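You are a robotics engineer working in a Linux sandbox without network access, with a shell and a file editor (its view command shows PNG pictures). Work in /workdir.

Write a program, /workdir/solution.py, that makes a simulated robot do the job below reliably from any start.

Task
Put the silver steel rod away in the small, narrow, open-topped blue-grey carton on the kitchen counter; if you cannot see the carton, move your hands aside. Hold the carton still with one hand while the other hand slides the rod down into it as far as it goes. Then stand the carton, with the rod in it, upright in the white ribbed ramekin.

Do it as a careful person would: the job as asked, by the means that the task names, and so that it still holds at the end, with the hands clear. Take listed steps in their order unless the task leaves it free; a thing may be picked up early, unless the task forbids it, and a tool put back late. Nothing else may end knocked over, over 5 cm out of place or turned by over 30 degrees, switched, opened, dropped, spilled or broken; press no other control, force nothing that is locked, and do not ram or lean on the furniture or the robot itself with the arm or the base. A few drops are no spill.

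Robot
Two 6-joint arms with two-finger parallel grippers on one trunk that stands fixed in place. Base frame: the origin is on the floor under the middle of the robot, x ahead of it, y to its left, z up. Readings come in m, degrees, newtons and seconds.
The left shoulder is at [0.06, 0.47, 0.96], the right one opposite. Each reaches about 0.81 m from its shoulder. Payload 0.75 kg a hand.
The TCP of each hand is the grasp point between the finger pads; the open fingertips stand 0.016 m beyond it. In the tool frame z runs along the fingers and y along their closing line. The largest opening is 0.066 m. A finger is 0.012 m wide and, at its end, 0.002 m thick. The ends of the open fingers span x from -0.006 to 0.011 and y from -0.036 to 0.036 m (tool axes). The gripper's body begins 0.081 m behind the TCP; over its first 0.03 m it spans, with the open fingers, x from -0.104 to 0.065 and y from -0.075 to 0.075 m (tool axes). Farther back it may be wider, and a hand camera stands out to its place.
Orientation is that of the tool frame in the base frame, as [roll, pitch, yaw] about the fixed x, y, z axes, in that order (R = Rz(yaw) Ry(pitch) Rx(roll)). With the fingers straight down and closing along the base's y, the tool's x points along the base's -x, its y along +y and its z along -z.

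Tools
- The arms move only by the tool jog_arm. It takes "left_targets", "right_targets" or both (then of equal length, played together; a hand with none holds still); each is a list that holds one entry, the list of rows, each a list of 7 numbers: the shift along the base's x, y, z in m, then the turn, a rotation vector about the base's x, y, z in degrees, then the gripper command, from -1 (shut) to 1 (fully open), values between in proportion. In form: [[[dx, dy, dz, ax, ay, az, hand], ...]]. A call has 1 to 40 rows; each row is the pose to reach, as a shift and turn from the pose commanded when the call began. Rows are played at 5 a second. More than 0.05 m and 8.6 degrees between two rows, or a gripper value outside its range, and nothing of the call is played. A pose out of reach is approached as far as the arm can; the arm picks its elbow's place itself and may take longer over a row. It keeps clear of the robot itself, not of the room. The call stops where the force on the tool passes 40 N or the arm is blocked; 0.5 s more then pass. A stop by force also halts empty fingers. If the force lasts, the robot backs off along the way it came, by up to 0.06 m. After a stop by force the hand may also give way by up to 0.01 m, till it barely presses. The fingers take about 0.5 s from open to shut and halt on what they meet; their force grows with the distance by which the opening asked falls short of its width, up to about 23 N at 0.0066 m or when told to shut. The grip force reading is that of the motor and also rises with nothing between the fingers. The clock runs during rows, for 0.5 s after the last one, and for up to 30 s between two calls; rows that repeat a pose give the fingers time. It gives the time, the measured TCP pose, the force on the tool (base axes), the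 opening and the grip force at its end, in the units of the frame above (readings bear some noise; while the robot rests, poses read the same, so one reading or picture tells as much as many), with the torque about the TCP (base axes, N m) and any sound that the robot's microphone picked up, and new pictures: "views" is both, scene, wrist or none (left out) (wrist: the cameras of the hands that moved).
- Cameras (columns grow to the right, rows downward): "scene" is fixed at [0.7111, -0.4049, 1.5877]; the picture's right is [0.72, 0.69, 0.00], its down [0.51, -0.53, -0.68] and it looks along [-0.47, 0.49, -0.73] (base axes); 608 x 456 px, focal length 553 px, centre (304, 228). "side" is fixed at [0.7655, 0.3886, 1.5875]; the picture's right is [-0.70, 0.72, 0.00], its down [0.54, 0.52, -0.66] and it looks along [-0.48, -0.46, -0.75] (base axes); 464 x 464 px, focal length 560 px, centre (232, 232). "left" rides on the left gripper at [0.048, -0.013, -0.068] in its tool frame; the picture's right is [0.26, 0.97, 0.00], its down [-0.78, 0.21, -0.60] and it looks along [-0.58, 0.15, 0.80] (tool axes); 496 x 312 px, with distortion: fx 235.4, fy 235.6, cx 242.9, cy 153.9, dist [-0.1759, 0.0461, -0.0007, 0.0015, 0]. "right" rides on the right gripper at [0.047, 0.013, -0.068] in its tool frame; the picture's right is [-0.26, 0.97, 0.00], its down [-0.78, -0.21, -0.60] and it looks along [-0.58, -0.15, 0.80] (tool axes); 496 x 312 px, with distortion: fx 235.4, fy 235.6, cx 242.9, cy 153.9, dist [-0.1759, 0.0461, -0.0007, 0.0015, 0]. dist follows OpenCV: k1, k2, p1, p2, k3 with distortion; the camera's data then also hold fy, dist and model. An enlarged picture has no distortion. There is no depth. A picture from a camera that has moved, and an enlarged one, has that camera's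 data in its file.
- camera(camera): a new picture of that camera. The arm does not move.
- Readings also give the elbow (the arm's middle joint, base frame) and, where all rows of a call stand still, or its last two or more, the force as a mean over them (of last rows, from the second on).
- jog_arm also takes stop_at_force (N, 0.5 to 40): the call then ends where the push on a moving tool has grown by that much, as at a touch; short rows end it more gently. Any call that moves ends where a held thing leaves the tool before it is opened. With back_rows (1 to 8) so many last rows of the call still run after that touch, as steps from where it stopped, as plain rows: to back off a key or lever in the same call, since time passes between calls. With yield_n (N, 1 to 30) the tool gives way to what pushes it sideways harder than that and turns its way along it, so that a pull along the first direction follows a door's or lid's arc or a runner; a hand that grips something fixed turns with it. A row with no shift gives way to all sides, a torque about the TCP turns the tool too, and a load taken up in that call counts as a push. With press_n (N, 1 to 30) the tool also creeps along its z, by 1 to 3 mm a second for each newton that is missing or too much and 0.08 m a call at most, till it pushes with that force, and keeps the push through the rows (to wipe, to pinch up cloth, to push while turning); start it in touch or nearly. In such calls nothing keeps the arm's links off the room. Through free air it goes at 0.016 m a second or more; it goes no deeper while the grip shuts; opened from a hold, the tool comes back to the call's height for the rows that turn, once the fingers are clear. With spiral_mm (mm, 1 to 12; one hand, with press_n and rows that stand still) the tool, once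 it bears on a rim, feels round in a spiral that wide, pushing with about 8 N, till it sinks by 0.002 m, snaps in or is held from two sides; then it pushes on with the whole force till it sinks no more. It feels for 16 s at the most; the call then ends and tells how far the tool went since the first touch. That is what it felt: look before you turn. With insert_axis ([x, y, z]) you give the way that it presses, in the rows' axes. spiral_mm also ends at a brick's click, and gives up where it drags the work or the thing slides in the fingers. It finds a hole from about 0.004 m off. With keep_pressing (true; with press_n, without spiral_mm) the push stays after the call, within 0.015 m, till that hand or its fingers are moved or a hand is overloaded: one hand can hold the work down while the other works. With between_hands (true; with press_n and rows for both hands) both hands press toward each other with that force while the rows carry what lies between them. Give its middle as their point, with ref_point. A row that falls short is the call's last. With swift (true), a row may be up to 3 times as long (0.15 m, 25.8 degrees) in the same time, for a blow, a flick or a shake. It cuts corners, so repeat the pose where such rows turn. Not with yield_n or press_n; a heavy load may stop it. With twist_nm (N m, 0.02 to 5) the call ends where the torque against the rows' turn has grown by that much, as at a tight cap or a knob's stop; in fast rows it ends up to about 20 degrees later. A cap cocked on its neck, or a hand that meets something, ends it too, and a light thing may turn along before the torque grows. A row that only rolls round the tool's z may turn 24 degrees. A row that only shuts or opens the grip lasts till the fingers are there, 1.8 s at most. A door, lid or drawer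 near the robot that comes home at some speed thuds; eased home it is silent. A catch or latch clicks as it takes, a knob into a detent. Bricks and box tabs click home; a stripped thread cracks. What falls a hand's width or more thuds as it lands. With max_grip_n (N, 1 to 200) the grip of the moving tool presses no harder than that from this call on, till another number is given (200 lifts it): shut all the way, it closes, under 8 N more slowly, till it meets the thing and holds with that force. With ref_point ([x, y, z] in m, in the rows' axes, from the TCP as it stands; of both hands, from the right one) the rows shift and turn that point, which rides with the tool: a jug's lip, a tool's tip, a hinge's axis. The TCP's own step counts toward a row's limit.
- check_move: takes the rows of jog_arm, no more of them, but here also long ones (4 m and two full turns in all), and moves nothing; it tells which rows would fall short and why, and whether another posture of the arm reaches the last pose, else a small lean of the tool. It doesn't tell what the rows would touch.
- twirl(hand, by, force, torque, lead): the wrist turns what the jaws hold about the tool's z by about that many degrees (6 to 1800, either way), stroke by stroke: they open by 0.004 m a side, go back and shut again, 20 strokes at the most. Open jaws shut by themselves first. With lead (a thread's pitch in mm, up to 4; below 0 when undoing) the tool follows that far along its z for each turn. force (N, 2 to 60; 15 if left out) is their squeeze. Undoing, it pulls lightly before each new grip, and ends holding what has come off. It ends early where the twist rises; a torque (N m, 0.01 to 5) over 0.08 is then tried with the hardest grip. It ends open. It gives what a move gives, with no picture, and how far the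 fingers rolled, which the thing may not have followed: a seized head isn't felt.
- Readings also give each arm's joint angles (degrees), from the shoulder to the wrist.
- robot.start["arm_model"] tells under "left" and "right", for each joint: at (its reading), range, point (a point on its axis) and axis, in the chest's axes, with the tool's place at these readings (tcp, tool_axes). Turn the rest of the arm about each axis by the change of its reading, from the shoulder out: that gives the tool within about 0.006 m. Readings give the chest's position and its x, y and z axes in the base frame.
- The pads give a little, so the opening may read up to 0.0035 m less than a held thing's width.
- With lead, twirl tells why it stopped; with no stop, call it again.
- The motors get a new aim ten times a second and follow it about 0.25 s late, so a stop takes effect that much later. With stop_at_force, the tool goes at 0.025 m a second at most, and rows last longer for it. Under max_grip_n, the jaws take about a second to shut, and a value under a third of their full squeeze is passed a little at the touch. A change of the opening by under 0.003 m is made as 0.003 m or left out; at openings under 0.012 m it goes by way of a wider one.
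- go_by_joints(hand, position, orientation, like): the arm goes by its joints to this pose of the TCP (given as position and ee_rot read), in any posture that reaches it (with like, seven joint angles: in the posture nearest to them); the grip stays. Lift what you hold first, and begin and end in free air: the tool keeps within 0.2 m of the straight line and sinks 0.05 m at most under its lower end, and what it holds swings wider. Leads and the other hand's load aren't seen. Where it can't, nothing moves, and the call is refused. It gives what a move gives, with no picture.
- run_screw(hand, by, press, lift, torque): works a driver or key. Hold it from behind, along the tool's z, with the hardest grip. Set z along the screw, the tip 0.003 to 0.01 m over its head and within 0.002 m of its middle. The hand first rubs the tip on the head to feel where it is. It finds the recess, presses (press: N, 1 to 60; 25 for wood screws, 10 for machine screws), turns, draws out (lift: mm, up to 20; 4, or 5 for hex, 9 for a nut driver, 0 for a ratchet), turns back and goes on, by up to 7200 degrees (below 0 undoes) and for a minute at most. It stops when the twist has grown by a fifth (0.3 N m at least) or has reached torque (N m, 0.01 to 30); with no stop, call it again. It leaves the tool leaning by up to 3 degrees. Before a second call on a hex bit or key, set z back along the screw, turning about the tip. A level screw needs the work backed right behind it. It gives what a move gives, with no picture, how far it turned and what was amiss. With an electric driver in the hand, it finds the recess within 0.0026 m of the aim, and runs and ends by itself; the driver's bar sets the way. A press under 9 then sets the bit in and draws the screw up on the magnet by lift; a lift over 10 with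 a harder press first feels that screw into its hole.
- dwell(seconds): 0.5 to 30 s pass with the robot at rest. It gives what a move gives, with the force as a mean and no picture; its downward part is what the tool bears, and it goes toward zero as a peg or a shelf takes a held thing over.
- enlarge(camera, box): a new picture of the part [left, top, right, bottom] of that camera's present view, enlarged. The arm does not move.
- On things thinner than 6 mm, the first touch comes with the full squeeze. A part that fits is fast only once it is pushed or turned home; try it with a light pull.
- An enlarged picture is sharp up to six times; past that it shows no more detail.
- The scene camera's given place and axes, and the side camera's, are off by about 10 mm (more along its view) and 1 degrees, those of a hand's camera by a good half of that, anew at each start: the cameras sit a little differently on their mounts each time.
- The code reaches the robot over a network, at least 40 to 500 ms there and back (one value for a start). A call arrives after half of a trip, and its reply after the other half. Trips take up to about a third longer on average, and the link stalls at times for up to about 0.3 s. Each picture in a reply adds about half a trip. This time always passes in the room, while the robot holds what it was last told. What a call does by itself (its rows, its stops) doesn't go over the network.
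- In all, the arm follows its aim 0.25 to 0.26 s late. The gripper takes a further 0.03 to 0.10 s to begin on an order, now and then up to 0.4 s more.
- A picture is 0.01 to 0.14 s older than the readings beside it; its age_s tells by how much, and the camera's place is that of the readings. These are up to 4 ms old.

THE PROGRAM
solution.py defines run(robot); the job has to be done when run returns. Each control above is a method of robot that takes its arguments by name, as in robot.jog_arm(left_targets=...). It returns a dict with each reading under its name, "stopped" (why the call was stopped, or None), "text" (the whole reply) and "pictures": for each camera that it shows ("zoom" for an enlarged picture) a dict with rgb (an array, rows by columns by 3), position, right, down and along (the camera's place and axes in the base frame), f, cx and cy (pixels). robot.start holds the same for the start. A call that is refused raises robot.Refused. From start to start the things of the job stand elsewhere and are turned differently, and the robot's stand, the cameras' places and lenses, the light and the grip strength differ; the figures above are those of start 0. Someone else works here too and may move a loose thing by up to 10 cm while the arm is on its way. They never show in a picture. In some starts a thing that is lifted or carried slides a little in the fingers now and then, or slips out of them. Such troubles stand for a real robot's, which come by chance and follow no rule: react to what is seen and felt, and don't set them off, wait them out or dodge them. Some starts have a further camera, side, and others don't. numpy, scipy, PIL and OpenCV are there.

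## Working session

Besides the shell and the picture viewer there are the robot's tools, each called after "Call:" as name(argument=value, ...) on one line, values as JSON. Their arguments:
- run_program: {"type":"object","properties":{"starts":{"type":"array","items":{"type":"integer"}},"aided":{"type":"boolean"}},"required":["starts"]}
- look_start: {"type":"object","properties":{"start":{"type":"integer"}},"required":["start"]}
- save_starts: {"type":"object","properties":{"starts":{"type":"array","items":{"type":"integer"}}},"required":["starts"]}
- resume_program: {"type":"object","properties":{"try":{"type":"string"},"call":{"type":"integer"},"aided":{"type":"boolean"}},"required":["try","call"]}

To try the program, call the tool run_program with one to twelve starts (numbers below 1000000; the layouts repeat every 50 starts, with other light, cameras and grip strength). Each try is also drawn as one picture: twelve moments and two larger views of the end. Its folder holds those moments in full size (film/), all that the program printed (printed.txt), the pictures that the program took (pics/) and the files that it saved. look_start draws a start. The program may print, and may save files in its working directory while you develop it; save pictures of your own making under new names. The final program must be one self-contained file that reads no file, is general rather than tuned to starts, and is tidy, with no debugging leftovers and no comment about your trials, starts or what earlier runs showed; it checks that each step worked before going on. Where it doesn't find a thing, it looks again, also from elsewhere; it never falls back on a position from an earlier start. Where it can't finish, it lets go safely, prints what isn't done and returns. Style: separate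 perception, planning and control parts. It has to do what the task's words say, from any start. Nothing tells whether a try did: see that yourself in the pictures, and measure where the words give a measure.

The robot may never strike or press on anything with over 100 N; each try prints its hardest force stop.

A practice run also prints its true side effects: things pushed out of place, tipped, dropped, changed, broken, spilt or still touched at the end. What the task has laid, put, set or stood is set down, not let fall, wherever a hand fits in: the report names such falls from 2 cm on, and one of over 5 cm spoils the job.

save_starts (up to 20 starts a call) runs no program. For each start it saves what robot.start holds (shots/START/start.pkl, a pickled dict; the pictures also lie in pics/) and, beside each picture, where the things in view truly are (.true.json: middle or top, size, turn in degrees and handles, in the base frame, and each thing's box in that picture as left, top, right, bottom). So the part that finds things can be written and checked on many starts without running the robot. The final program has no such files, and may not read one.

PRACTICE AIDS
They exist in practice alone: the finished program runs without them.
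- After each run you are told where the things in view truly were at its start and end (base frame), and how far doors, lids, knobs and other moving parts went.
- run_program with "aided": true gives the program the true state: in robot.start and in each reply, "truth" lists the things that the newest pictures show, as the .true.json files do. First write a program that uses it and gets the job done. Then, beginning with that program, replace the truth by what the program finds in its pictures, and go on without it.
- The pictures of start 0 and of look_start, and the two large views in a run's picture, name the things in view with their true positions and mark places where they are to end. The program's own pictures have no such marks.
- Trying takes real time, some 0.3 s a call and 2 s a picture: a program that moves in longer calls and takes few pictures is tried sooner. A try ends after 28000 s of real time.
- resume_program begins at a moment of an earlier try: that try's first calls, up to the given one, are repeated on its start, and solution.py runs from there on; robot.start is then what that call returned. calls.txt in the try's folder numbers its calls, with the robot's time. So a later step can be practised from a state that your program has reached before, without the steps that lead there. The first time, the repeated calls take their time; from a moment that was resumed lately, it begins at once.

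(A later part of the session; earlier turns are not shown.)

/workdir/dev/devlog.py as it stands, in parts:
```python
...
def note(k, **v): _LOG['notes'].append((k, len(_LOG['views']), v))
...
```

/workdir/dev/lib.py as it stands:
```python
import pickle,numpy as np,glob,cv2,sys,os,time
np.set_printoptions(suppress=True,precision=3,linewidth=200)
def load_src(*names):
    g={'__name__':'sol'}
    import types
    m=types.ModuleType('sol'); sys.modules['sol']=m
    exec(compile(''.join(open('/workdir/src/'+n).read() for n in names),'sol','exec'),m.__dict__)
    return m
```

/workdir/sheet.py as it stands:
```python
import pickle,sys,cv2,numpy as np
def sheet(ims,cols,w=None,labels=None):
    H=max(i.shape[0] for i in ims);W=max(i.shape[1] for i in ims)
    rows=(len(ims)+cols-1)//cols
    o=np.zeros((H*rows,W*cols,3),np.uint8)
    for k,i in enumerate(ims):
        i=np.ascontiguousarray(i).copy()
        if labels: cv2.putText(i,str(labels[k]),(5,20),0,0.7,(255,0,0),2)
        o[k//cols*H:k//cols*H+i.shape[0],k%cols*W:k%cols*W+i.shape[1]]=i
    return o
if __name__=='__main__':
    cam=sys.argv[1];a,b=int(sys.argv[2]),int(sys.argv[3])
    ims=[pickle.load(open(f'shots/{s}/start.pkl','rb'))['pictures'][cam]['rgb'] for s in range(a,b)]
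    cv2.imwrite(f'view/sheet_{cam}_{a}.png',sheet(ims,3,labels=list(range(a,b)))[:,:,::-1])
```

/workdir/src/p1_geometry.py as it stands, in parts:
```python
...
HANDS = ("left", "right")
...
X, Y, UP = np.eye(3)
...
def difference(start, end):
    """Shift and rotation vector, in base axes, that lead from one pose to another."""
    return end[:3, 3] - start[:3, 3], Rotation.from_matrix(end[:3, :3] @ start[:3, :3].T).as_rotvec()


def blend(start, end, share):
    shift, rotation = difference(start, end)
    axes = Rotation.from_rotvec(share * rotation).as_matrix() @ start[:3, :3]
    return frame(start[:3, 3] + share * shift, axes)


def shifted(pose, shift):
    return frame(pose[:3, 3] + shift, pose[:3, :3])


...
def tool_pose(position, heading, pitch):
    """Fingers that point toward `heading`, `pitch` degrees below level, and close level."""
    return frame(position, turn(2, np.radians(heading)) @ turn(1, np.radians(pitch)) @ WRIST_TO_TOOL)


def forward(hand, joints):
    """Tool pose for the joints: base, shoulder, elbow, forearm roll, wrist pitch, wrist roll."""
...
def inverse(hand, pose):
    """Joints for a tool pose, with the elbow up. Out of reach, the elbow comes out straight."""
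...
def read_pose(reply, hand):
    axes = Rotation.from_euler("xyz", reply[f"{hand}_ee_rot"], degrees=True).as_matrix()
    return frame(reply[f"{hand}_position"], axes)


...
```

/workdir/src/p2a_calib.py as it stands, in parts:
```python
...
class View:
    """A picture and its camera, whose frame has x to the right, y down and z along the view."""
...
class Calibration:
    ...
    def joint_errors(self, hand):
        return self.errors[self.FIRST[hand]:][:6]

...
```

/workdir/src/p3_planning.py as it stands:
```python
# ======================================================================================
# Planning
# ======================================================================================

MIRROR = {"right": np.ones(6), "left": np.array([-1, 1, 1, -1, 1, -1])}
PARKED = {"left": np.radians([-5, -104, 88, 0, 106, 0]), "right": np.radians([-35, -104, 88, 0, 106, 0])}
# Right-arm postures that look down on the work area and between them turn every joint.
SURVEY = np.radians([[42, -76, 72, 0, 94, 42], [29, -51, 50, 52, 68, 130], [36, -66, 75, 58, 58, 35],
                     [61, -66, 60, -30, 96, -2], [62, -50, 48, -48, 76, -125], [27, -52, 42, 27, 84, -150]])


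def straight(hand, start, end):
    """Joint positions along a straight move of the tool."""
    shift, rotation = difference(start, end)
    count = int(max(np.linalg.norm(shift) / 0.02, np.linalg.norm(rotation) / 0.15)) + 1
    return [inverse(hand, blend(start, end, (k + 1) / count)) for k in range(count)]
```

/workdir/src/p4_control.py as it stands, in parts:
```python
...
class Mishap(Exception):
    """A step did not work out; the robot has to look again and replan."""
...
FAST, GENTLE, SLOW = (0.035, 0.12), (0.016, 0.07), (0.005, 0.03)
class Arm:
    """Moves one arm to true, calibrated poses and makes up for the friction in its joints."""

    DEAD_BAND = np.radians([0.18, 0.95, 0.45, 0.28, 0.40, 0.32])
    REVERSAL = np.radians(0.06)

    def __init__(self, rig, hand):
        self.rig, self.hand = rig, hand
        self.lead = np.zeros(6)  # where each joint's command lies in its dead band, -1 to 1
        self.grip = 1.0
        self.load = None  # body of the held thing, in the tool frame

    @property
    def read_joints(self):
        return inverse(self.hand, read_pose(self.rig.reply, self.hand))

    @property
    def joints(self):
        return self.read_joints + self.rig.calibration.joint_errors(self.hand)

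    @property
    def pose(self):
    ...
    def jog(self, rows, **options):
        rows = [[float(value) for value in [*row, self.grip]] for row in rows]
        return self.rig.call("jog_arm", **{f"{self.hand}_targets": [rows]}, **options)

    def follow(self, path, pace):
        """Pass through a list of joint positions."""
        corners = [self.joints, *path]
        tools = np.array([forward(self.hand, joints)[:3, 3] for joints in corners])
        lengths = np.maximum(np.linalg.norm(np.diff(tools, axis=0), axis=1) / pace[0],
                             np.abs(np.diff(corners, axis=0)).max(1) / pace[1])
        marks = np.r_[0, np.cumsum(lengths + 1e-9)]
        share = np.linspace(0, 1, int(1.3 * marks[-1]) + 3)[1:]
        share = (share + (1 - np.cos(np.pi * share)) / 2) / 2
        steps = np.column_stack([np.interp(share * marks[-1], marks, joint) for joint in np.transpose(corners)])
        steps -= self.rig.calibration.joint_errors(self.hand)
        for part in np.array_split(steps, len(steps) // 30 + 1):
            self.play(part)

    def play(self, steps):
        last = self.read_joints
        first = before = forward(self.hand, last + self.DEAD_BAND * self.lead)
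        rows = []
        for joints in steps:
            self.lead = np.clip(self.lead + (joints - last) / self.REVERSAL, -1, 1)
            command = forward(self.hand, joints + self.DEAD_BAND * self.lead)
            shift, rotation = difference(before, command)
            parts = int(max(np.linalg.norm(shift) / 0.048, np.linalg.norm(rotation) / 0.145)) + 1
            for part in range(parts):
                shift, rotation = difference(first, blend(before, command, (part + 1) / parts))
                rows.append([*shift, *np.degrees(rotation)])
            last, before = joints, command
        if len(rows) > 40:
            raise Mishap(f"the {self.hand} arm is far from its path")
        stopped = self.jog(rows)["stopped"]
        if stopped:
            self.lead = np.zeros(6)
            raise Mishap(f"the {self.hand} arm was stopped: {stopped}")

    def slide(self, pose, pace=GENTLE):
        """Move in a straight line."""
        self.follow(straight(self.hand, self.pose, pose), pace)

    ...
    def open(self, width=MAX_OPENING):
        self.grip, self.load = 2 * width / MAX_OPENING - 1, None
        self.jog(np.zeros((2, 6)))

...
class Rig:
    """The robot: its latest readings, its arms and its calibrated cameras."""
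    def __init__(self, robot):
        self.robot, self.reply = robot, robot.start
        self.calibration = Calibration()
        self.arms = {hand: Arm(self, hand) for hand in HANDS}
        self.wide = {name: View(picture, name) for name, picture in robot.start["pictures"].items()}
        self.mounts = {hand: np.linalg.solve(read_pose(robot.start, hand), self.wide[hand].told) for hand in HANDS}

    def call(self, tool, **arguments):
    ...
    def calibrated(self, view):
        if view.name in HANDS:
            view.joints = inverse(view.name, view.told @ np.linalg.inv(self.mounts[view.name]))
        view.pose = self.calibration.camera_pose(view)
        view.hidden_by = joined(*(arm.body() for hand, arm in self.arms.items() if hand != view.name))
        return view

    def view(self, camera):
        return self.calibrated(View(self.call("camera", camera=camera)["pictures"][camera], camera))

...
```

```bash
cd /workdir; cut -c1-190 runs/008_start0/dbg.txt | tail -58
```

```text
  17.2   #4 right at [0.4519 0.0005 1.0534] miss [ 1.9  0.5 -6.6] [0.1 1.1 0.5] F [-13.1, -9.5, -0.9] w 0.066 q [ 37. -53.  66.  68.  47. -83.]
  18.7 cmd   [ 0.01  1.62 -0.78  0.81 -0.41 -0.14]
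  18.7 jog   [ 0.01  1.76 -0.99  0.42 -0.36 -0.29] [ 0.   1.8 -1.1  0.4 -0.3 -0.3] [  5.4   3.7 -10.3] [-0.14  0.45 -0.29]
  19.9 dwell [-0.02  1.8  -1.03  0.55 -0.36 -0.43] [ 0.   1.8 -1.2  0.5 -0.3 -0.3] [  5.7   3.8 -10.1] [-0.05  0.39 -0.28]
  22.6 dwell [ 0.01  1.87 -1.18  0.45 -0.46 -0.3 ] [ 0.   1.8 -1.3  0.5 -0.3 -0.4] [ 6.2  4.2 -9.9] [-0.06  0.35 -0.38]
  23.5 cmd   [ 0.39 -0.33  0.11 -0.85  0.56  0.07]
  23.5 jog   [ 0.05  1.93 -0.96 -0.73  0.18 -0.22] [ 0.   1.8 -1.  -0.8  0.2 -0.2] [  3.4   2.9 -15.1] [-1.18  0.23  0.48]
  24.7 dwell [ 0.06  1.92 -0.82 -0.74  0.25 -0.25] [ 0.1  1.8 -0.8 -0.8  0.2 -0.2] [  2.8   2.7 -16. ] [-1.27  0.33  0.56]
  27.4 dwell [ 0.1   1.74 -0.52 -0.64  0.17 -0.38] [ 0.1  1.7 -0.7 -0.8  0.2 -0.2] [  1.9   2.4 -16. ] [-1.27  0.33  0.56]
  28.9 cmd   [-0.2   1.04 -0.43 -0.08 -0.81 -0.17]
  28.9 jog   [-0.28  1.72 -0.57  0.01 -0.64 -0.57] [-0.3  1.7 -0.7 -0.1 -0.5 -0.5] [  7.8   0.5 -13.7] [-0.69  0.13 -0.61]
  30.1 dwell [-0.3   1.75 -0.7  -0.08 -0.58 -0.46] [-0.3  1.7 -0.8 -0.1 -0.5 -0.5] [  8.1   0.5 -13.3] [-0.69  0.13 -0.61]
  32.8 dwell [-0.38  1.81 -0.8   0.03 -0.51 -0.58] [-0.4  1.7 -0.9 -0.1 -0.5 -0.5] [  8.8   0.3 -13. ] [-0.6   0.08 -0.6 ]
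  33.8 cmd   [-0.36 -0.86  0.55 -0.4  -0.03  0.87]
  33.8 jog   [-0.38  1.34 -0.13 -0.43 -0.59  0.28] [-0.4  1.3 -0.3 -0.5 -0.5  0.3] [  7.1  -1.7 -13.9] [-1.01  0.71 -0.93]
  34.9 dwell [-0.41  1.3  -0.16 -0.48 -0.44  0.3 ] [-0.4  1.2 -0.2 -0.5 -0.4  0.3] [  6.9  -2.  -13.4] [-1.01  0.71 -0.83]
  37.6 dwell [-0.45  1.2  -0.09 -0.5  -0.39  0.32] [-0.4  1.1 -0.1 -0.5 -0.4  0.3] [  6.8  -2.5 -12.9] [-1.01  0.71 -0.83]
  39.1 cmd   [ 0.55  0.81  0.09 -0.4  -0.75  0.85]
  39.1 jog   [ 0.24  1.15 -0.05 -0.18 -1.05  0.38] [ 0.2  1.1 -0.1 -0.3 -1.1  0.4] [  3.2   2.5 -11.8] [-0.72  0.66 -0.83]
  40.4 dwell [ 0.29  1.1   0.04 -0.17 -1.2   0.37] [ 0.3  1.1 -0.1 -0.3 -1.1  0.4] [  3.1   2.6 -11.8] [-0.72  0.62 -0.92]
  43.0 dwell [ 0.28  1.18 -0.07 -0.18 -1.09  0.36] [ 0.3  1.1 -0.2 -0.3 -1.1  0.4] [  3.1   2.8 -11.9] [-0.72  0.62 -0.82]
  43.9 cmd   [ 0.02 -1.38  0.27  0.5   0.25  0.75]
  43.9 jog   [-0.14  1.   -0.17  0.36  0.22  0.39] [-0.1  0.9 -0.2  0.3  0.2  0.4] [ 1.9  0.7 -8.4] [-0.21  1.32 -0.19]
  45.1 dwell [-0.15  0.82 -0.14  0.36  0.26  0.39] [-0.2  0.8 -0.2  0.3  0.3  0.4] [ 1.6  0.4 -6.8] [-0.13  1.22 -0.17]
  47.8 dwell [-0.19  0.69 -0.14  0.36  0.22  0.42] [-0.2  0.7 -0.3  0.3  0.3  0.4] [ 1.9  0.  -5.4] [-0.04  1.12 -0.25]
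  49.3 cmd   [-0.55  0.1  -0.09 -0.79  0.31  0.63]
  49.3 jog   [-0.57  0.66 -0.36 -0.65  0.1   0.55] [-0.6  0.7 -0.5 -0.7  0.2  0.5] [ 6.  -3.4 -5.8] [-0.65  0.39 -0.57]
  50.5 dwell [-0.58  0.66 -0.41 -0.69  0.11  0.51] [-0.6  0.7 -0.6 -0.7  0.2  0.6] [ 6.2 -3.5 -5.6] [-0.67  0.3  -0.55]
  53.2 dwell [-0.58  0.67 -0.44 -0.6   0.    0.46] [-0.6  0.7 -0.6 -0.7  0.1  0.6] [ 6.6 -3.3 -5.2] [-0.57  0.25 -0.64]
  54.0 cmd   [ 0.11 -0.86  0.75  0.02  0.02  0.46]
  54.0 jog   [-0.24  0.71 -0.02 -0.05 -0.32  0.26] [-0.3  0.7 -0.1  0.  -0.2  0.2] [ 4.  -1.  -7.3] [-0.42  0.62 -0.62]
  55.2 dwell [-0.22  0.7   0.05 -0.   -0.34  0.24] [-0.3  0.6  0.   0.  -0.2  0.2] [ 3.8 -1.  -7.5] [-0.41  0.66 -0.63]
  58.0 dwell [-0.23  0.67  0.08  0.02 -0.23  0.22] [-0.3  0.6  0.1  0.1 -0.3  0.2] [ 3.4 -1.1 -7.4] [-0.41  0.7  -0.54]
  59.6 cmd   [-0.42  1.15  0.4   0.52 -0.68  0.54]
  59.6 jog   [-0.6   1.28  0.15  0.9  -0.66 -0.46] [-0.6  1.2  0.   0.8 -0.6 -0.4] [  8.3  -2.3 -12.2] [-0.16  0.97 -1.21]
  60.8 dwell [-0.64  1.35  0.12  0.97 -0.6  -0.38] [-0.6  1.3  0.   0.8 -0.6 -0.3] [  8.6  -2.4 -12.6] [-0.13  1.14 -1.25]
  63.5 dwell [-0.67  1.41 -0.    0.92 -0.56 -0.32] [-0.7  1.3  0.   0.8 -0.6 -0.3] [  9.   -2.4 -12.5] [-0.13  1.14 -1.25]
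  64.4 cmd   [-0.42  1.15  0.4   0.52 -0.68  0.54]
  64.4 jog   [-0.69  1.42 -0.01  0.92 -0.54 -0.33] [-0.7  1.4  0.   0.8 -0.6 -0.3] [  9.1  -2.5 -12.5] [-0.13  1.14 -1.25]
  65.5 dwell [-0.69  1.44 -0.02  0.92 -0.54 -0.34] [-0.7  1.4 -0.1  0.8 -0.6 -0.3] [  9.2  -2.5 -12.6] [-0.13  1.14 -1.25]
  68.2 dwell [-0.69  1.44 -0.05  0.76 -0.61 -0.15] [-0.7  1.4 -0.1  0.8 -0.6 -0.2] [  9.5  -2.6 -12.8] [-0.23  1.15 -1.35]
  69.8 cmd   [-0.42  1.15  0.4   0.52 -0.68  0.54]
  69.8 jog   [-0.69  1.46 -0.01  0.81 -0.63 -0.24] [-0.7  1.4 -0.1  0.8 -0.6 -0.2] [  9.5  -2.6 -13.2] [-0.23  1.15 -1.35]
  71.0 dwell [-0.69  1.48 -0.02  0.82 -0.63 -0.25] [-0.7  1.5 -0.1  0.8 -0.6 -0.2] [  9.6  -2.6 -13.3] [-0.23  1.15 -1.35]
  73.6 dwell [-0.72  1.52 -0.03  0.86 -0.61 -0.27] [-0.7  1.5 -0.1  0.8 -0.6 -0.2] [  9.8  -2.7 -13.6] [-0.22  1.2  -1.36]
  74.5 cmd   [-0.42  1.15  0.4   0.52 -0.68  0.54]
  74.5 jog   [-0.73  1.55 -0.04  0.87 -0.61 -0.28] [-0.7  1.5 -0.1  0.8 -0.6 -0.2] [  9.9  -2.7 -13.7] [-0.22  1.2  -1.36]
  75.7 dwell [-0.74  1.54 -0.01  0.89 -0.61 -0.31] [-0.8  1.5 -0.1  0.8 -0.6 -0.2] [  9.9  -2.8 -13.8] [-0.22  1.2  -1.36]
  78.4 dwell [-0.75  1.59 -0.04  0.92 -0.59 -0.32] [-0.8  1.5 -0.1  0.8 -0.6 -0.2] [ 10.1  -2.8 -14.1] [-0.21  1.24 -1.37]
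  80.0 cmd   [-0.42  1.15  0.4   0.52 -0.68  0.54]
  80.0 jog   [-0.75  1.6  -0.01  0.95 -0.6  -0.36] [-0.8  1.6 -0.1  0.8 -0.6 -0.2] [ 10.1  -2.8 -14.3] [-0.21  1.24 -1.37]
  81.1 dwell [-0.75  1.63 -0.06  0.93 -0.6  -0.34] [-0.8  1.6 -0.2  0.8 -0.6 -0.2] [ 10.2  -2.7 -14.3] [-0.21  1.24 -1.37]
  84.0 dwell [-0.72  1.62 -0.05  0.79 -0.71 -0.18] [-0.8  1.6 -0.2  0.8 -0.6 -0.2] [ 10.3  -2.7 -14.6] [-0.31  1.26 -1.47]
  84.9 cmd   [-0.42  1.15  0.4   0.52 -0.68  0.54]
  84.9 jog   [-0.76  1.66 -0.1   0.8  -0.57 -0.2 ] [-0.8  1.6 -0.2  0.8 -0.6 -0.2] [ 10.3  -2.8 -14.7] [-0.3   1.3  -1.38]
  86.0 dwell [-0.77  1.68 -0.11  0.81 -0.57 -0.21] [-0.8  1.6 -0.2  0.8 -0.6 -0.2] [ 10.4  -2.8 -14.8] [-0.3   1.3  -1.38]
  88.7 dwell [-0.75  1.72 -0.13  0.82 -0.59 -0.22] [-0.8  1.7 -0.2  0.8 -0.6 -0.2] [ 10.4  -2.6 -15. ] [-0.3   1.3  -1.38]
  88.7 cpu 0.12356513000000002
```

```bash
cd /workdir; python - <<'EOF'
s=open('src/p4_control.py').read()
a=s.index('    DEAD_BAND = '); b=s.index('    @property\n    def read_joints')
s=s[:a]+'''    DEAD_BAND = np.radians([0.16, 1.15, 0.35, 0.17, 0.22, 0.10])
    REVERSAL = np.radians(0.08)

    def __init__(self, rig, hand):
        self.rig, self.hand = rig, hand
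        self.grip = 1.0
        self.load = None  # body of the held thing, in the tool frame

'''+s[b:]
a=s.index('        steps -= self.rig.calibration'); b=s.index('    def slide(')
s=s[:a]+'''        for part in np.array_split(steps, len(steps) // 30 + 1):
            self.play(part)

    def play(self, steps):
        """Lead each joint by its dead band while it moves; at rest it would creep on, so end without."""
        aims, lead, last = [self.joints], np.zeros(6), self.joints
        for joints in [*steps, steps[-1], steps[-1]]:
            lead = np.clip(lead + (joints - last) / self.REVERSAL, -1, 1)
            aims.append(joints + self.DEAD_BAND * lead)
            last = joints
        errors = self.rig.calibration.joint_errors(self.hand)
        commands = [forward(self.hand, joints - errors) for joints in [*aims, last]]
        rows = []
        for before, command in zip(commands, commands[1:]):
            shift, rotation = difference(before, command)
            parts = int(max(np.linalg.norm(shift) / 0.048, np.linalg.norm(rotation) / 0.145)) + 1
            for part in range(parts):
                shift, rotation = difference(commands[0], blend(before, command, (part + 1) / parts))
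                rows.append([*shift, *np.degrees(rotation)])
        stopped = self.jog(rows)["stopped"]
        if stopped:
            raise Mishap(f"the {self.hand} arm was stopped: {stopped}")

'''+s[b:]
s=s.replace('''        self.mounts = {hand: np.linalg.solve(read_pose(robot.start, hand), self.wide[hand].told) for hand in HANDS}
''','')
s=s.replace("view.joints = inverse(view.name, view.told @ np.linalg.inv(self.mounts[view.name]))","view.joints = self.arms[view.name].read_joints")
open('src/p4_control.py','w').write(s)
EOF
cat > dev/task_c.py <<'EOF'


def run(robot):
    rig = Rig(robot); L, R = rig.arms['left'], rig.arms['right']
    for a in (L, R): a.follow([PARKED[a.hand]], FAST)
    rng = np.random.default_rng(1)
    for a, Ts in ((R, [tool_pose([0.45, 0.0, 1.04], 85, 25), tool_pose([0.55, -0.15, 1.04], 70, 25)]), (L, [tool_pose([0.45, 0.05, 1.10], -100, 0), tool_pose([0.42, 0.2, 1.02], 0, 90), tool_pose([0.6, 0.1, 1.04], -20, 45)])):
      for T in Ts:
        a.follow([SURVEY[0] * MIRROR[a.hand], inverse(a.hand, shifted(T, .04*UP))], FAST); a.slide(T)
        M = []
        for k in range(3):
            G = shifted(T, rng.uniform(-1, 1, 3) * 0.008) if k else T
            for it in range(4):
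                a.follow([inverse(a.hand, G)], SLOW)
                s, r = difference(G, a.pose); M.append(s * 1000)
        p = a.pose; rig.call('dwell', seconds=10); M.append(difference(p, a.pose)[0] * 1000)
        note('miss', hand=a.hand, M=np.array(M))
      a.follow([SURVEY[0] * MIRROR[a.hand], PARKED[a.hand]], FAST)
EOF
cat src/p1_geometry.py src/p2a_calib.py src/p3_planning.py src/p4_control.py dev/task_c.py dev/devlog.py > solution.py
cat > dev/t11.py <<'EOF'
import sys; sys.path.insert(0,'dev')
from lib import *
np.set_printoptions(precision=1)
for r in sys.argv[1:]:
    for k,n,v in pickle.load(open(r+'/log.pkl','rb'))['notes']:
        M=v['M']; print(v['hand'],'lat',np.linalg.norm(M[:,:2],axis=1),'z',M[:,2])
EOF
```

```text
(no output)
```

Call:
run_program(starts=[0,3])

```text
start 0: the program ran to its end; ended at 243 s after 84 calls; force stops 0; side effects: none; picture: runs/009_start0/film.png
truly, at the start (base frame, m): eyelet setter middle [0.44, 0.25, 0.895], turned -90.0 degrees; open eyelet setter carton middle [0.49, 0.061, 0.925], turned -141.0 degrees; eyelet setters carton top [0.49, 0.061, 0.894], turned -141.0 degrees; ramekin middle [0.422, -0.155, 0.913], turned 138.0 degrees
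truly, at the end (base frame, m): eyelet setter middle [0.44, 0.25, 0.895], turned -90.0 degrees; open eyelet setter carton middle [0.49, 0.061, 0.925], turned -141.0 degrees; eyelet setters carton top [0.49, 0.061, 0.894], turned -141.0 degrees; ramekin middle [0.422, -0.155, 0.913], turned 138.0 degrees

start 3: the program ran to its end; ended at 245 s after 84 calls; force stops 0; side effects: none; picture: runs/009_start3/film.png
truly, at the start (base frame, m): eyelet setter middle [0.39, 0.2, 0.895], turned -90.0 degrees; open eyelet setter carton middle [0.508, 0.239, 0.925], turned -48.0 degrees; eyelet setters carton top [0.508, 0.239, 0.894], turned -48.0 degrees; ramekin middle [0.525, -0.182, 0.913], turned 42.0 degrees
truly, at the end (base frame, m): eyelet setter middle [0.39, 0.2, 0.895], turned -90.0 degrees; open eyelet setter carton middle [0.508, 0.239, 0.925], turned -48.0 degrees; eyelet setters carton top [0.508, 0.239, 0.894], turned -48.0 degrees; ramekin middle [0.525, -0.182, 0.913], turned 42.0 degrees; tea towel middle [0.568, -0.75, 0.893], its own corners [[0.454, -0.917, 0.891], [0.459, -0.915, 0.893], [0.458, -0.908, 0.894], [0.458, -0.904, 0.896]], 27% lying open
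```

```bash
cd /workdir; python dev/t11.py runs/009_start*
```

```text
right lat [2.2 1.1 1.  0.6 1.  1.4 0.9 0.7 1.2 0.3 1.3 0.8 0.9] z [ 0.2 -2.2  2.3  0.2  0.5 -0.1  1.   0.4 -1.4  1.   0.1 -0.9  2.4]
right lat [2.  1.8 0.8 0.4 0.2 1.1 0.5 0.5 0.6 1.3 0.5 0.5 0.2] z [-1.7  2.2  0.8 -0.3 -1.1  0.5  0.6 -1.   1.8 -1.4 -0.2  0.3  1.5]
left lat [0.6 0.1 0.7 1.  1.7 1.5 0.9 1.6 0.4 0.6 0.6 1.  0.6] z [-3.4  1.2  0.7 -1.7  1.3 -1.2 -0.4  0.4  1.3  0.3 -1.6 -0.2  1.4]
left lat [1.  1.1 2.3 1.3 0.4 1.1 1.5 0.8 0.1 0.7 1.4 0.9 0.8] z [-0.7 -1.5  1.   0.4  0.4  0.2 -1.1 -0.4  0.9 -1.2 -0.6  2.3 -0.5]
left lat [1.1 1.3 0.6 1.  1.8 1.9 0.7 1.1 0.9 1.8 1.6 0.7 0.4] z [ 2.3 -3.   1.6  0.8  1.   1.8 -1.9 -4.7  1.7 -0.4 -0.   2.5  1.7]
right lat [1.1 1.5 0.1 1.1 2.2 1.6 0.3 1.2 0.4 1.7 0.6 0.1 0.6] z [-0.3  0.3  0.6  0.8 -1.4  2.4 -1.1  3.7 -5.2 -0.5  2.2  1.3  0.1]
right lat [1.6 1.3 0.9 0.6 2.1 1.5 0.9 0.5 0.7 1.2 0.9 0.9 0.4] z [-0.2  0.6  0.1 -1.2 -0.4  0.9 -0.5 -0.1  0.3  0.2  0.7  0.6  1.1]
left lat [0.7 1.1 0.6 0.3 1.  0.8 0.2 0.2 0.7 0.9 0.3 0.7 0.8] z [ 0.8 -3.9  2.2  0.4  5.2 -3.  -0.1  0.1 -0.3 -0.7  2.  -1.6  0.8]
left lat [0.8 1.1 1.2 1.2 1.2 1.3 1.3 1.7 0.6 1.9 1.5 0.6 0.7] z [ 0.3  0.3 -0.3  1.  -0.4 -0.4  2.  -0.5 -0.1  0.   0.  -0.5  0.8]
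left lat [0.4 0.4 0.6 1.5 2.4 0.6 1.6 1.  1.5 1.8 1.6 1.1 0.5] z [ 1.   1.4  0.1  1.7 -1.5  0.4 -4.2 -0.5  1.  -1.   1.1 -0.2  0.1]
```

```bash
cd /workdir; cat src/p1_geometry.py src/p2a_calib.py src/p3_planning.py src/p4_control.py dev/task_b.py dev/devlog.py > solution.py; echo "
MODE='survey'" >> solution.py
```

```text
(no output)
```

Call:
run_program(starts=[4,6,7,9,10,11,12,13,14,15,16,17], aided=true)

```text
start 4: the program ran to its end; ended at 116 s after 34 calls; force stops 0; side effects: none; picture: runs/010_start4/film.png
truly, at the start (base frame, m): eyelet setter middle [0.39, 0.25, 0.895], turned -90.0 degrees; open eyelet setter carton middle [0.455, 0.079, 0.925], turned 51.0 degrees; eyelet setters carton top [0.455, 0.079, 0.894], turned 51.0 degrees; ramekin middle [0.504, -0.238, 0.913], turned 94.0 degrees
truly, at the end (base frame, m): eyelet setter middle [0.39, 0.25, 0.895], turned -90.0 degrees; open eyelet setter carton middle [0.455, 0.079, 0.925], turned 51.0 degrees; eyelet setters carton top [0.455, 0.079, 0.894], turned 51.0 degrees; ramekin middle [0.504, -0.238, 0.913], turned 94.0 degrees; tea towel middle [0.568, -0.7, 0.893], its own corners [[0.454, -0.867, 0.891], [0.459, -0.865, 0.893], [0.458, -0.858, 0.894], [0.458, -0.854, 0.896]], 27% lying open
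[6, 6]

start 6: the program ran to its end; ended at 101 s after 34 calls; force stops 0; side effects: none; picture: runs/010_start6/film.png
truly, at the start (base frame, m): eyelet setter middle [0.39, 0.25, 0.895], turned -90.0 degrees; open eyelet setter carton middle [0.624, 0.135, 0.925], turned 93.0 degrees; eyelet setters carton top [0.624, 0.135, 0.894], turned 93.0 degrees; ramekin middle [0.495, -0.17, 0.913], turned -144.0 degrees
truly, at the end (base frame, m): eyelet setter middle [0.39, 0.25, 0.895], turned -90.0 degrees; open eyelet setter carton middle [0.624, 0.135, 0.925], turned 93.0 degrees; eyelet setters carton top [0.624, 0.135, 0.894], turned 93.0 degrees; ramekin middle [0.495, -0.17, 0.913], turned -144.0 degrees; tea towel middle [0.568, -0.7, 0.893], its own corners [[0.454, -0.867, 0.891], [0.459, -0.865, 0.893], [0.458, -0.858, 0.894], [0.458, -0.854, 0.896]], 27% lying open
[6, 6]

start 7: the program ran to its end; ended at 112 s after 34 calls; force stops 0; side effects: none; picture: runs/010_start7/film.png
truly, at the start (base frame, m): eyelet setter middle [0.39, 0.25, 0.895], turned -90.0 degrees; open eyelet setter carton middle [0.575, 0.121, 0.925], turned -73.0 degrees; eyelet setters carton top [0.575, 0.121, 0.894], turned -73.0 degrees; ramekin middle [0.562, -0.094, 0.913], turned -58.0 degrees
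truly, at the end (base frame, m): eyelet setter middle [0.39, 0.25, 0.895], turned -90.0 degrees; open eyelet setter carton middle [0.575, 0.121, 0.925], turned -73.0 degrees; eyelet setters carton top [0.575, 0.121, 0.894], turned -73.0 degrees; ramekin middle [0.562, -0.094, 0.913], turned -58.0 degrees; tea towel middle [0.568, -0.7, 0.893], its own corners [[0.454, -0.867, 0.891], [0.459, -0.865, 0.893], [0.458, -0.858, 0.894], [0.458, -0.854, 0.896]], 27% lying open
[6, 6]

start 9: the program ran to its end; ended at 102 s after 34 calls; force stops 0; side effects: none; picture: runs/010_start9/film.png
truly, at the start (base frame, m): eyelet setter middle [0.39, 0.25, 0.895], turned -90.0 degrees; open eyelet setter carton middle [0.557, 0.118, 0.925], turned -46.0 degrees; eyelet setters carton top [0.557, 0.118, 0.894], turned -46.0 degrees; ramekin middle [0.536, -0.056, 0.913], turned -84.0 degrees
truly, at the end (base frame, m): eyelet setter middle [0.39, 0.25, 0.895], turned -90.0 degrees; open eyelet setter carton middle [0.557, 0.118, 0.925], turned -46.0 degrees; eyelet setters carton top [0.557, 0.118, 0.894], turned -46.0 degrees; ramekin middle [0.536, -0.056, 0.913], turned -84.0 degrees; tea towel middle [0.568, -0.7, 0.893], its own corners [[0.454, -0.867, 0.891], [0.459, -0.865, 0.893], [0.458, -0.859, 0.894], [0.458, -0.854, 0.896]], 27% lying open
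[6, 6]

start 10: the program ran to its end; ended at 107 s after 34 calls; force stops 0; side effects: none; picture: runs/010_start10/film.png
truly, at the start (base frame, m): eyelet setter middle [0.39, 0.15, 0.895], turned -90.0 degrees; open eyelet setter carton middle [0.602, 0.044, 0.925], turned 22.0 degrees; eyelet setters carton top [0.602, 0.044, 0.894], turned 22.0 degrees; ramekin middle [0.363, -0.177, 0.913], turned 90.0 degrees
truly, at the end (base frame, m): eyelet setter middle [0.39, 0.15, 0.895], turned -90.0 degrees; open eyelet setter carton middle [0.602, 0.044, 0.925], turned 22.0 degrees; eyelet setters carton top [0.602, 0.044, 0.894], turned 22.0 degrees; ramekin middle [0.363, -0.177, 0.913], turned 90.0 degrees
[6, 6]

start 11: the program ran to its end; ended at 104 s after 34 calls; force stops 0; side effects: none; picture: runs/010_start11/film.png
truly, at the start (base frame, m): eyelet setter middle [0.34, 0.25, 0.895], turned -90.0 degrees; open eyelet setter carton middle [0.332, 0.063, 0.925], turned -102.0 degrees; eyelet setters carton top [0.332, 0.063, 0.894], turned -102.0 degrees; ramekin middle [0.563, -0.141, 0.913], turned -34.0 degrees
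truly, at the end (base frame, m): eyelet setter middle [0.34, 0.25, 0.895], turned -90.0 degrees; open eyelet setter carton middle [0.332, 0.063, 0.925], turned -102.0 degrees; eyelet setters carton top [0.332, 0.063, 0.894], turned -102.0 degrees; ramekin middle [0.563, -0.141, 0.913], turned -34.0 degrees; tea towel middle [0.518, -0.7, 0.893], its own corners [[0.404, -0.867, 0.891], [0.409, -0.865, 0.893], [0.408, -0.859, 0.894], [0.408, -0.854, 0.896]], 27% lying open
[6, 6]

start 12: the program ran to its end; ended at 104 s after 34 calls; force stops 0; side effects: none; picture: runs/010_start12/film.png
truly, at the start (base frame, m): eyelet setter middle [0.44, 0.2, 0.895], turned -90.0 degrees; open eyelet setter carton middle [0.654, 0.046, 0.925], turned 147.0 degrees; eyelet setters carton top [0.654, 0.046, 0.894], turned 147.0 degrees; ramekin middle [0.565, -0.272, 0.913], turned 69.0 degrees
truly, at the end (base frame, m): eyelet setter middle [0.44, 0.2, 0.895], turned -90.0 degrees; open eyelet setter carton middle [0.654, 0.046, 0.925], turned 147.0 degrees; eyelet setters carton top [0.654, 0.046, 0.894], turned 147.0 degrees; ramekin middle [0.565, -0.272, 0.913], turned 69.0 degrees
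[6, 6]

start 13: the program ran to its end; ended at 101 s after 34 calls; force stops 0; side effects: none; picture: runs/010_start13/film.png
truly, at the start (base frame, m): eyelet setter middle [0.39, 0.2, 0.895], turned -90.0 degrees; open eyelet setter carton middle [0.589, -0.016, 0.925], turned -26.0 degrees; eyelet setters carton top [0.589, -0.016, 0.894], turned -26.0 degrees; ramekin middle [0.571, -0.18, 0.913], turned 72.0 degrees
truly, at the end (base frame, m): eyelet setter middle [0.39, 0.2, 0.895], turned -90.0 degrees; open eyelet setter carton middle [0.589, -0.016, 0.925], turned -26.0 degrees; eyelet setters carton top [0.589, -0.016, 0.894], turned -26.0 degrees; ramekin middle [0.571, -0.18, 0.913], turned 72.0 degrees
[6, 6]

start 14: the program ran to its end; ended at 108 s after 34 calls; force stops 0; side effects: none; picture: runs/010_start14/film.png
truly, at the start (base frame, m): eyelet setter middle [0.44, 0.25, 0.895], turned -90.0 degrees; open eyelet setter carton middle [0.682, 0.15, 0.925], turned 126.0 degrees; eyelet setters carton top [0.682, 0.15, 0.894], turned 126.0 degrees; ramekin middle [0.463, -0.193, 0.913], turned 175.0 degrees
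truly, at the end (base frame, m): eyelet setter middle [0.44, 0.25, 0.895], turned -90.0 degrees; open eyelet setter carton middle [0.682, 0.15, 0.925], turned 126.0 degrees; eyelet setters carton top [0.682, 0.15, 0.894], turned 126.0 degrees; ramekin middle [0.463, -0.193, 0.913], turned 175.0 degrees
[6, 6]

start 15: the program ran to its end; ended at 104 s after 34 calls; force stops 0; side effects: none; picture: runs/010_start15/film.png
truly, at the start (base frame, m): eyelet setter middle [0.34, 0.2, 0.895], turned -90.0 degrees; open eyelet setter carton middle [0.41, -0.013, 0.925], turned -140.0 degrees; eyelet setters carton top [0.41, -0.013, 0.894], turned -140.0 degrees; ramekin middle [0.477, -0.251, 0.913], turned -63.0 degrees
truly, at the end (base frame, m): eyelet setter middle [0.34, 0.2, 0.895], turned -90.0 degrees; open eyelet setter carton middle [0.41, -0.013, 0.925], turned -140.0 degrees; eyelet setters carton top [0.41, -0.013, 0.894], turned -140.0 degrees; ramekin middle [0.477, -0.251, 0.913], turned -63.0 degrees; tea towel middle [0.518, -0.75, 0.893], its own corners [[0.404, -0.917, 0.891], [0.409, -0.915, 0.893], [0.408, -0.909, 0.894], [0.408, -0.904, 0.896]], 27% lying open
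[6, 6]

start 16: the program ran to its end; ended at 104 s after 34 calls; force stops 0; side effects: none; picture: runs/010_start16/film.png
truly, at the start (base frame, m): eyelet setter middle [0.39, 0.2, 0.895], turned -90.0 degrees; open eyelet setter carton middle [0.494, 0.232, 0.925], turned -104.0 degrees; eyelet setters carton top [0.494, 0.232, 0.894], turned -104.0 degrees; ramekin middle [0.337, -0.149, 0.913], turned -92.0 degrees
truly, at the end (base frame, m): eyelet setter middle [0.39, 0.2, 0.895], turned -90.0 degrees; open eyelet setter carton middle [0.494, 0.232, 0.925], turned -104.0 degrees; eyelet setters carton top [0.494, 0.232, 0.894], turned -104.0 degrees; ramekin middle [0.337, -0.149, 0.913], turned -92.0 degrees; tea towel middle [0.568, -0.75, 0.893], its own corners [[0.454, -0.917, 0.891], [0.459, -0.915, 0.893], [0.458, -0.908, 0.894], [0.458, -0.904, 0.896]], 27% lying open
[6, 6]

start 17: the program ran to its end; ended at 111 s after 34 calls; force stops 0; side effects: none; picture: runs/010_start17/film.png
truly, at the start (base frame, m): eyelet setter middle [0.34, 0.2, 0.895], turned -90.0 degrees; open eyelet setter carton middle [0.389, 0.104, 0.925], turned 69.0 degrees; eyelet setters carton top [0.389, 0.104, 0.894], turned 69.0 degrees; ramekin middle [0.426, -0.281, 0.913], turned 131.0 degrees
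truly, at the end (base frame, m): eyelet setter middle [0.34, 0.2, 0.895], turned -90.0 degrees; open eyelet setter carton middle [0.389, 0.104, 0.925], turned 69.0 degrees; eyelet setters carton top [0.389, 0.104, 0.894], turned 69.0 degrees; ramekin middle [0.426, -0.281, 0.913], turned 131.0 degrees; tea towel middle [0.518, -0.75, 0.893], its own corners [[0.404, -0.917, 0.891], [0.409, -0.915, 0.893], [0.408, -0.909, 0.894], [0.408, -0.904, 0.896]], 27% lying open
[6, 6]
```

```bash
cd /workdir; cat >> dev/lib.py <<'EOF'
sys.path.insert(0,'/workdir')
from sheet import sheet
def load_run(S,r):
    L=pickle.load(open(r+'/log.pkl','rb')); V=[]
    for d in L['views']:
        v=S.View.__new__(S.View); v.__dict__.update(d); V.append(v)
    L['V']=V
    T={}
    for t in (L['truth'] or [])+sum([v.truth or [] for v in V[:13]],[]): T.setdefault(t['name'],t)
    L['T']=T
    return L
SURVEYS=sorted(glob.glob('/workdir/runs/007_*')+glob.glob('/workdir/runs/010_*')+glob.glob('/workdir/runs/006_*'),key=lambda r:int(r.split('start')[-1]))
def show(ims,cols,labels=None,h=None,name='a'):
    ims=[cv2.cvtColor(i,cv2.COLOR_GRAY2RGB) if i.ndim==2 else i for i in ims]
    if h: ims=[cv2.resize(i,None,fx=h/i.shape[0],fy=h/i.shape[0],interpolation=cv2.INTER_AREA) for i in ims]
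    cv2.imwrite(f'/workdir/view/{name}.png',sheet(ims,cols,labels=labels)[:,:,::-1])
def u8(a,lo,hi): return np.clip((a-lo)/(hi-lo)*255,0,255).astype(np.uint8)
EOF
cat > dev/t12.py <<'EOF'
import sys; sys.path.insert(0,'dev')
from lib import *
S=load_src('p1_geometry.py','p2a_calib.py')
Ls=[load_run(S,r) for r in SURVEYS]
show([L['V'][0].rgb for L in Ls],5,[r.split('start')[-1] for r in SURVEYS],h=280)
show([L['V'][k].rgb for L in Ls for k in (13,14,15)],9,[r.split('start')[-1] for r in SURVEYS for k in range(3)],h=160,name='b')
EOF
python dev/t12.py
```

```text
(no output)
```

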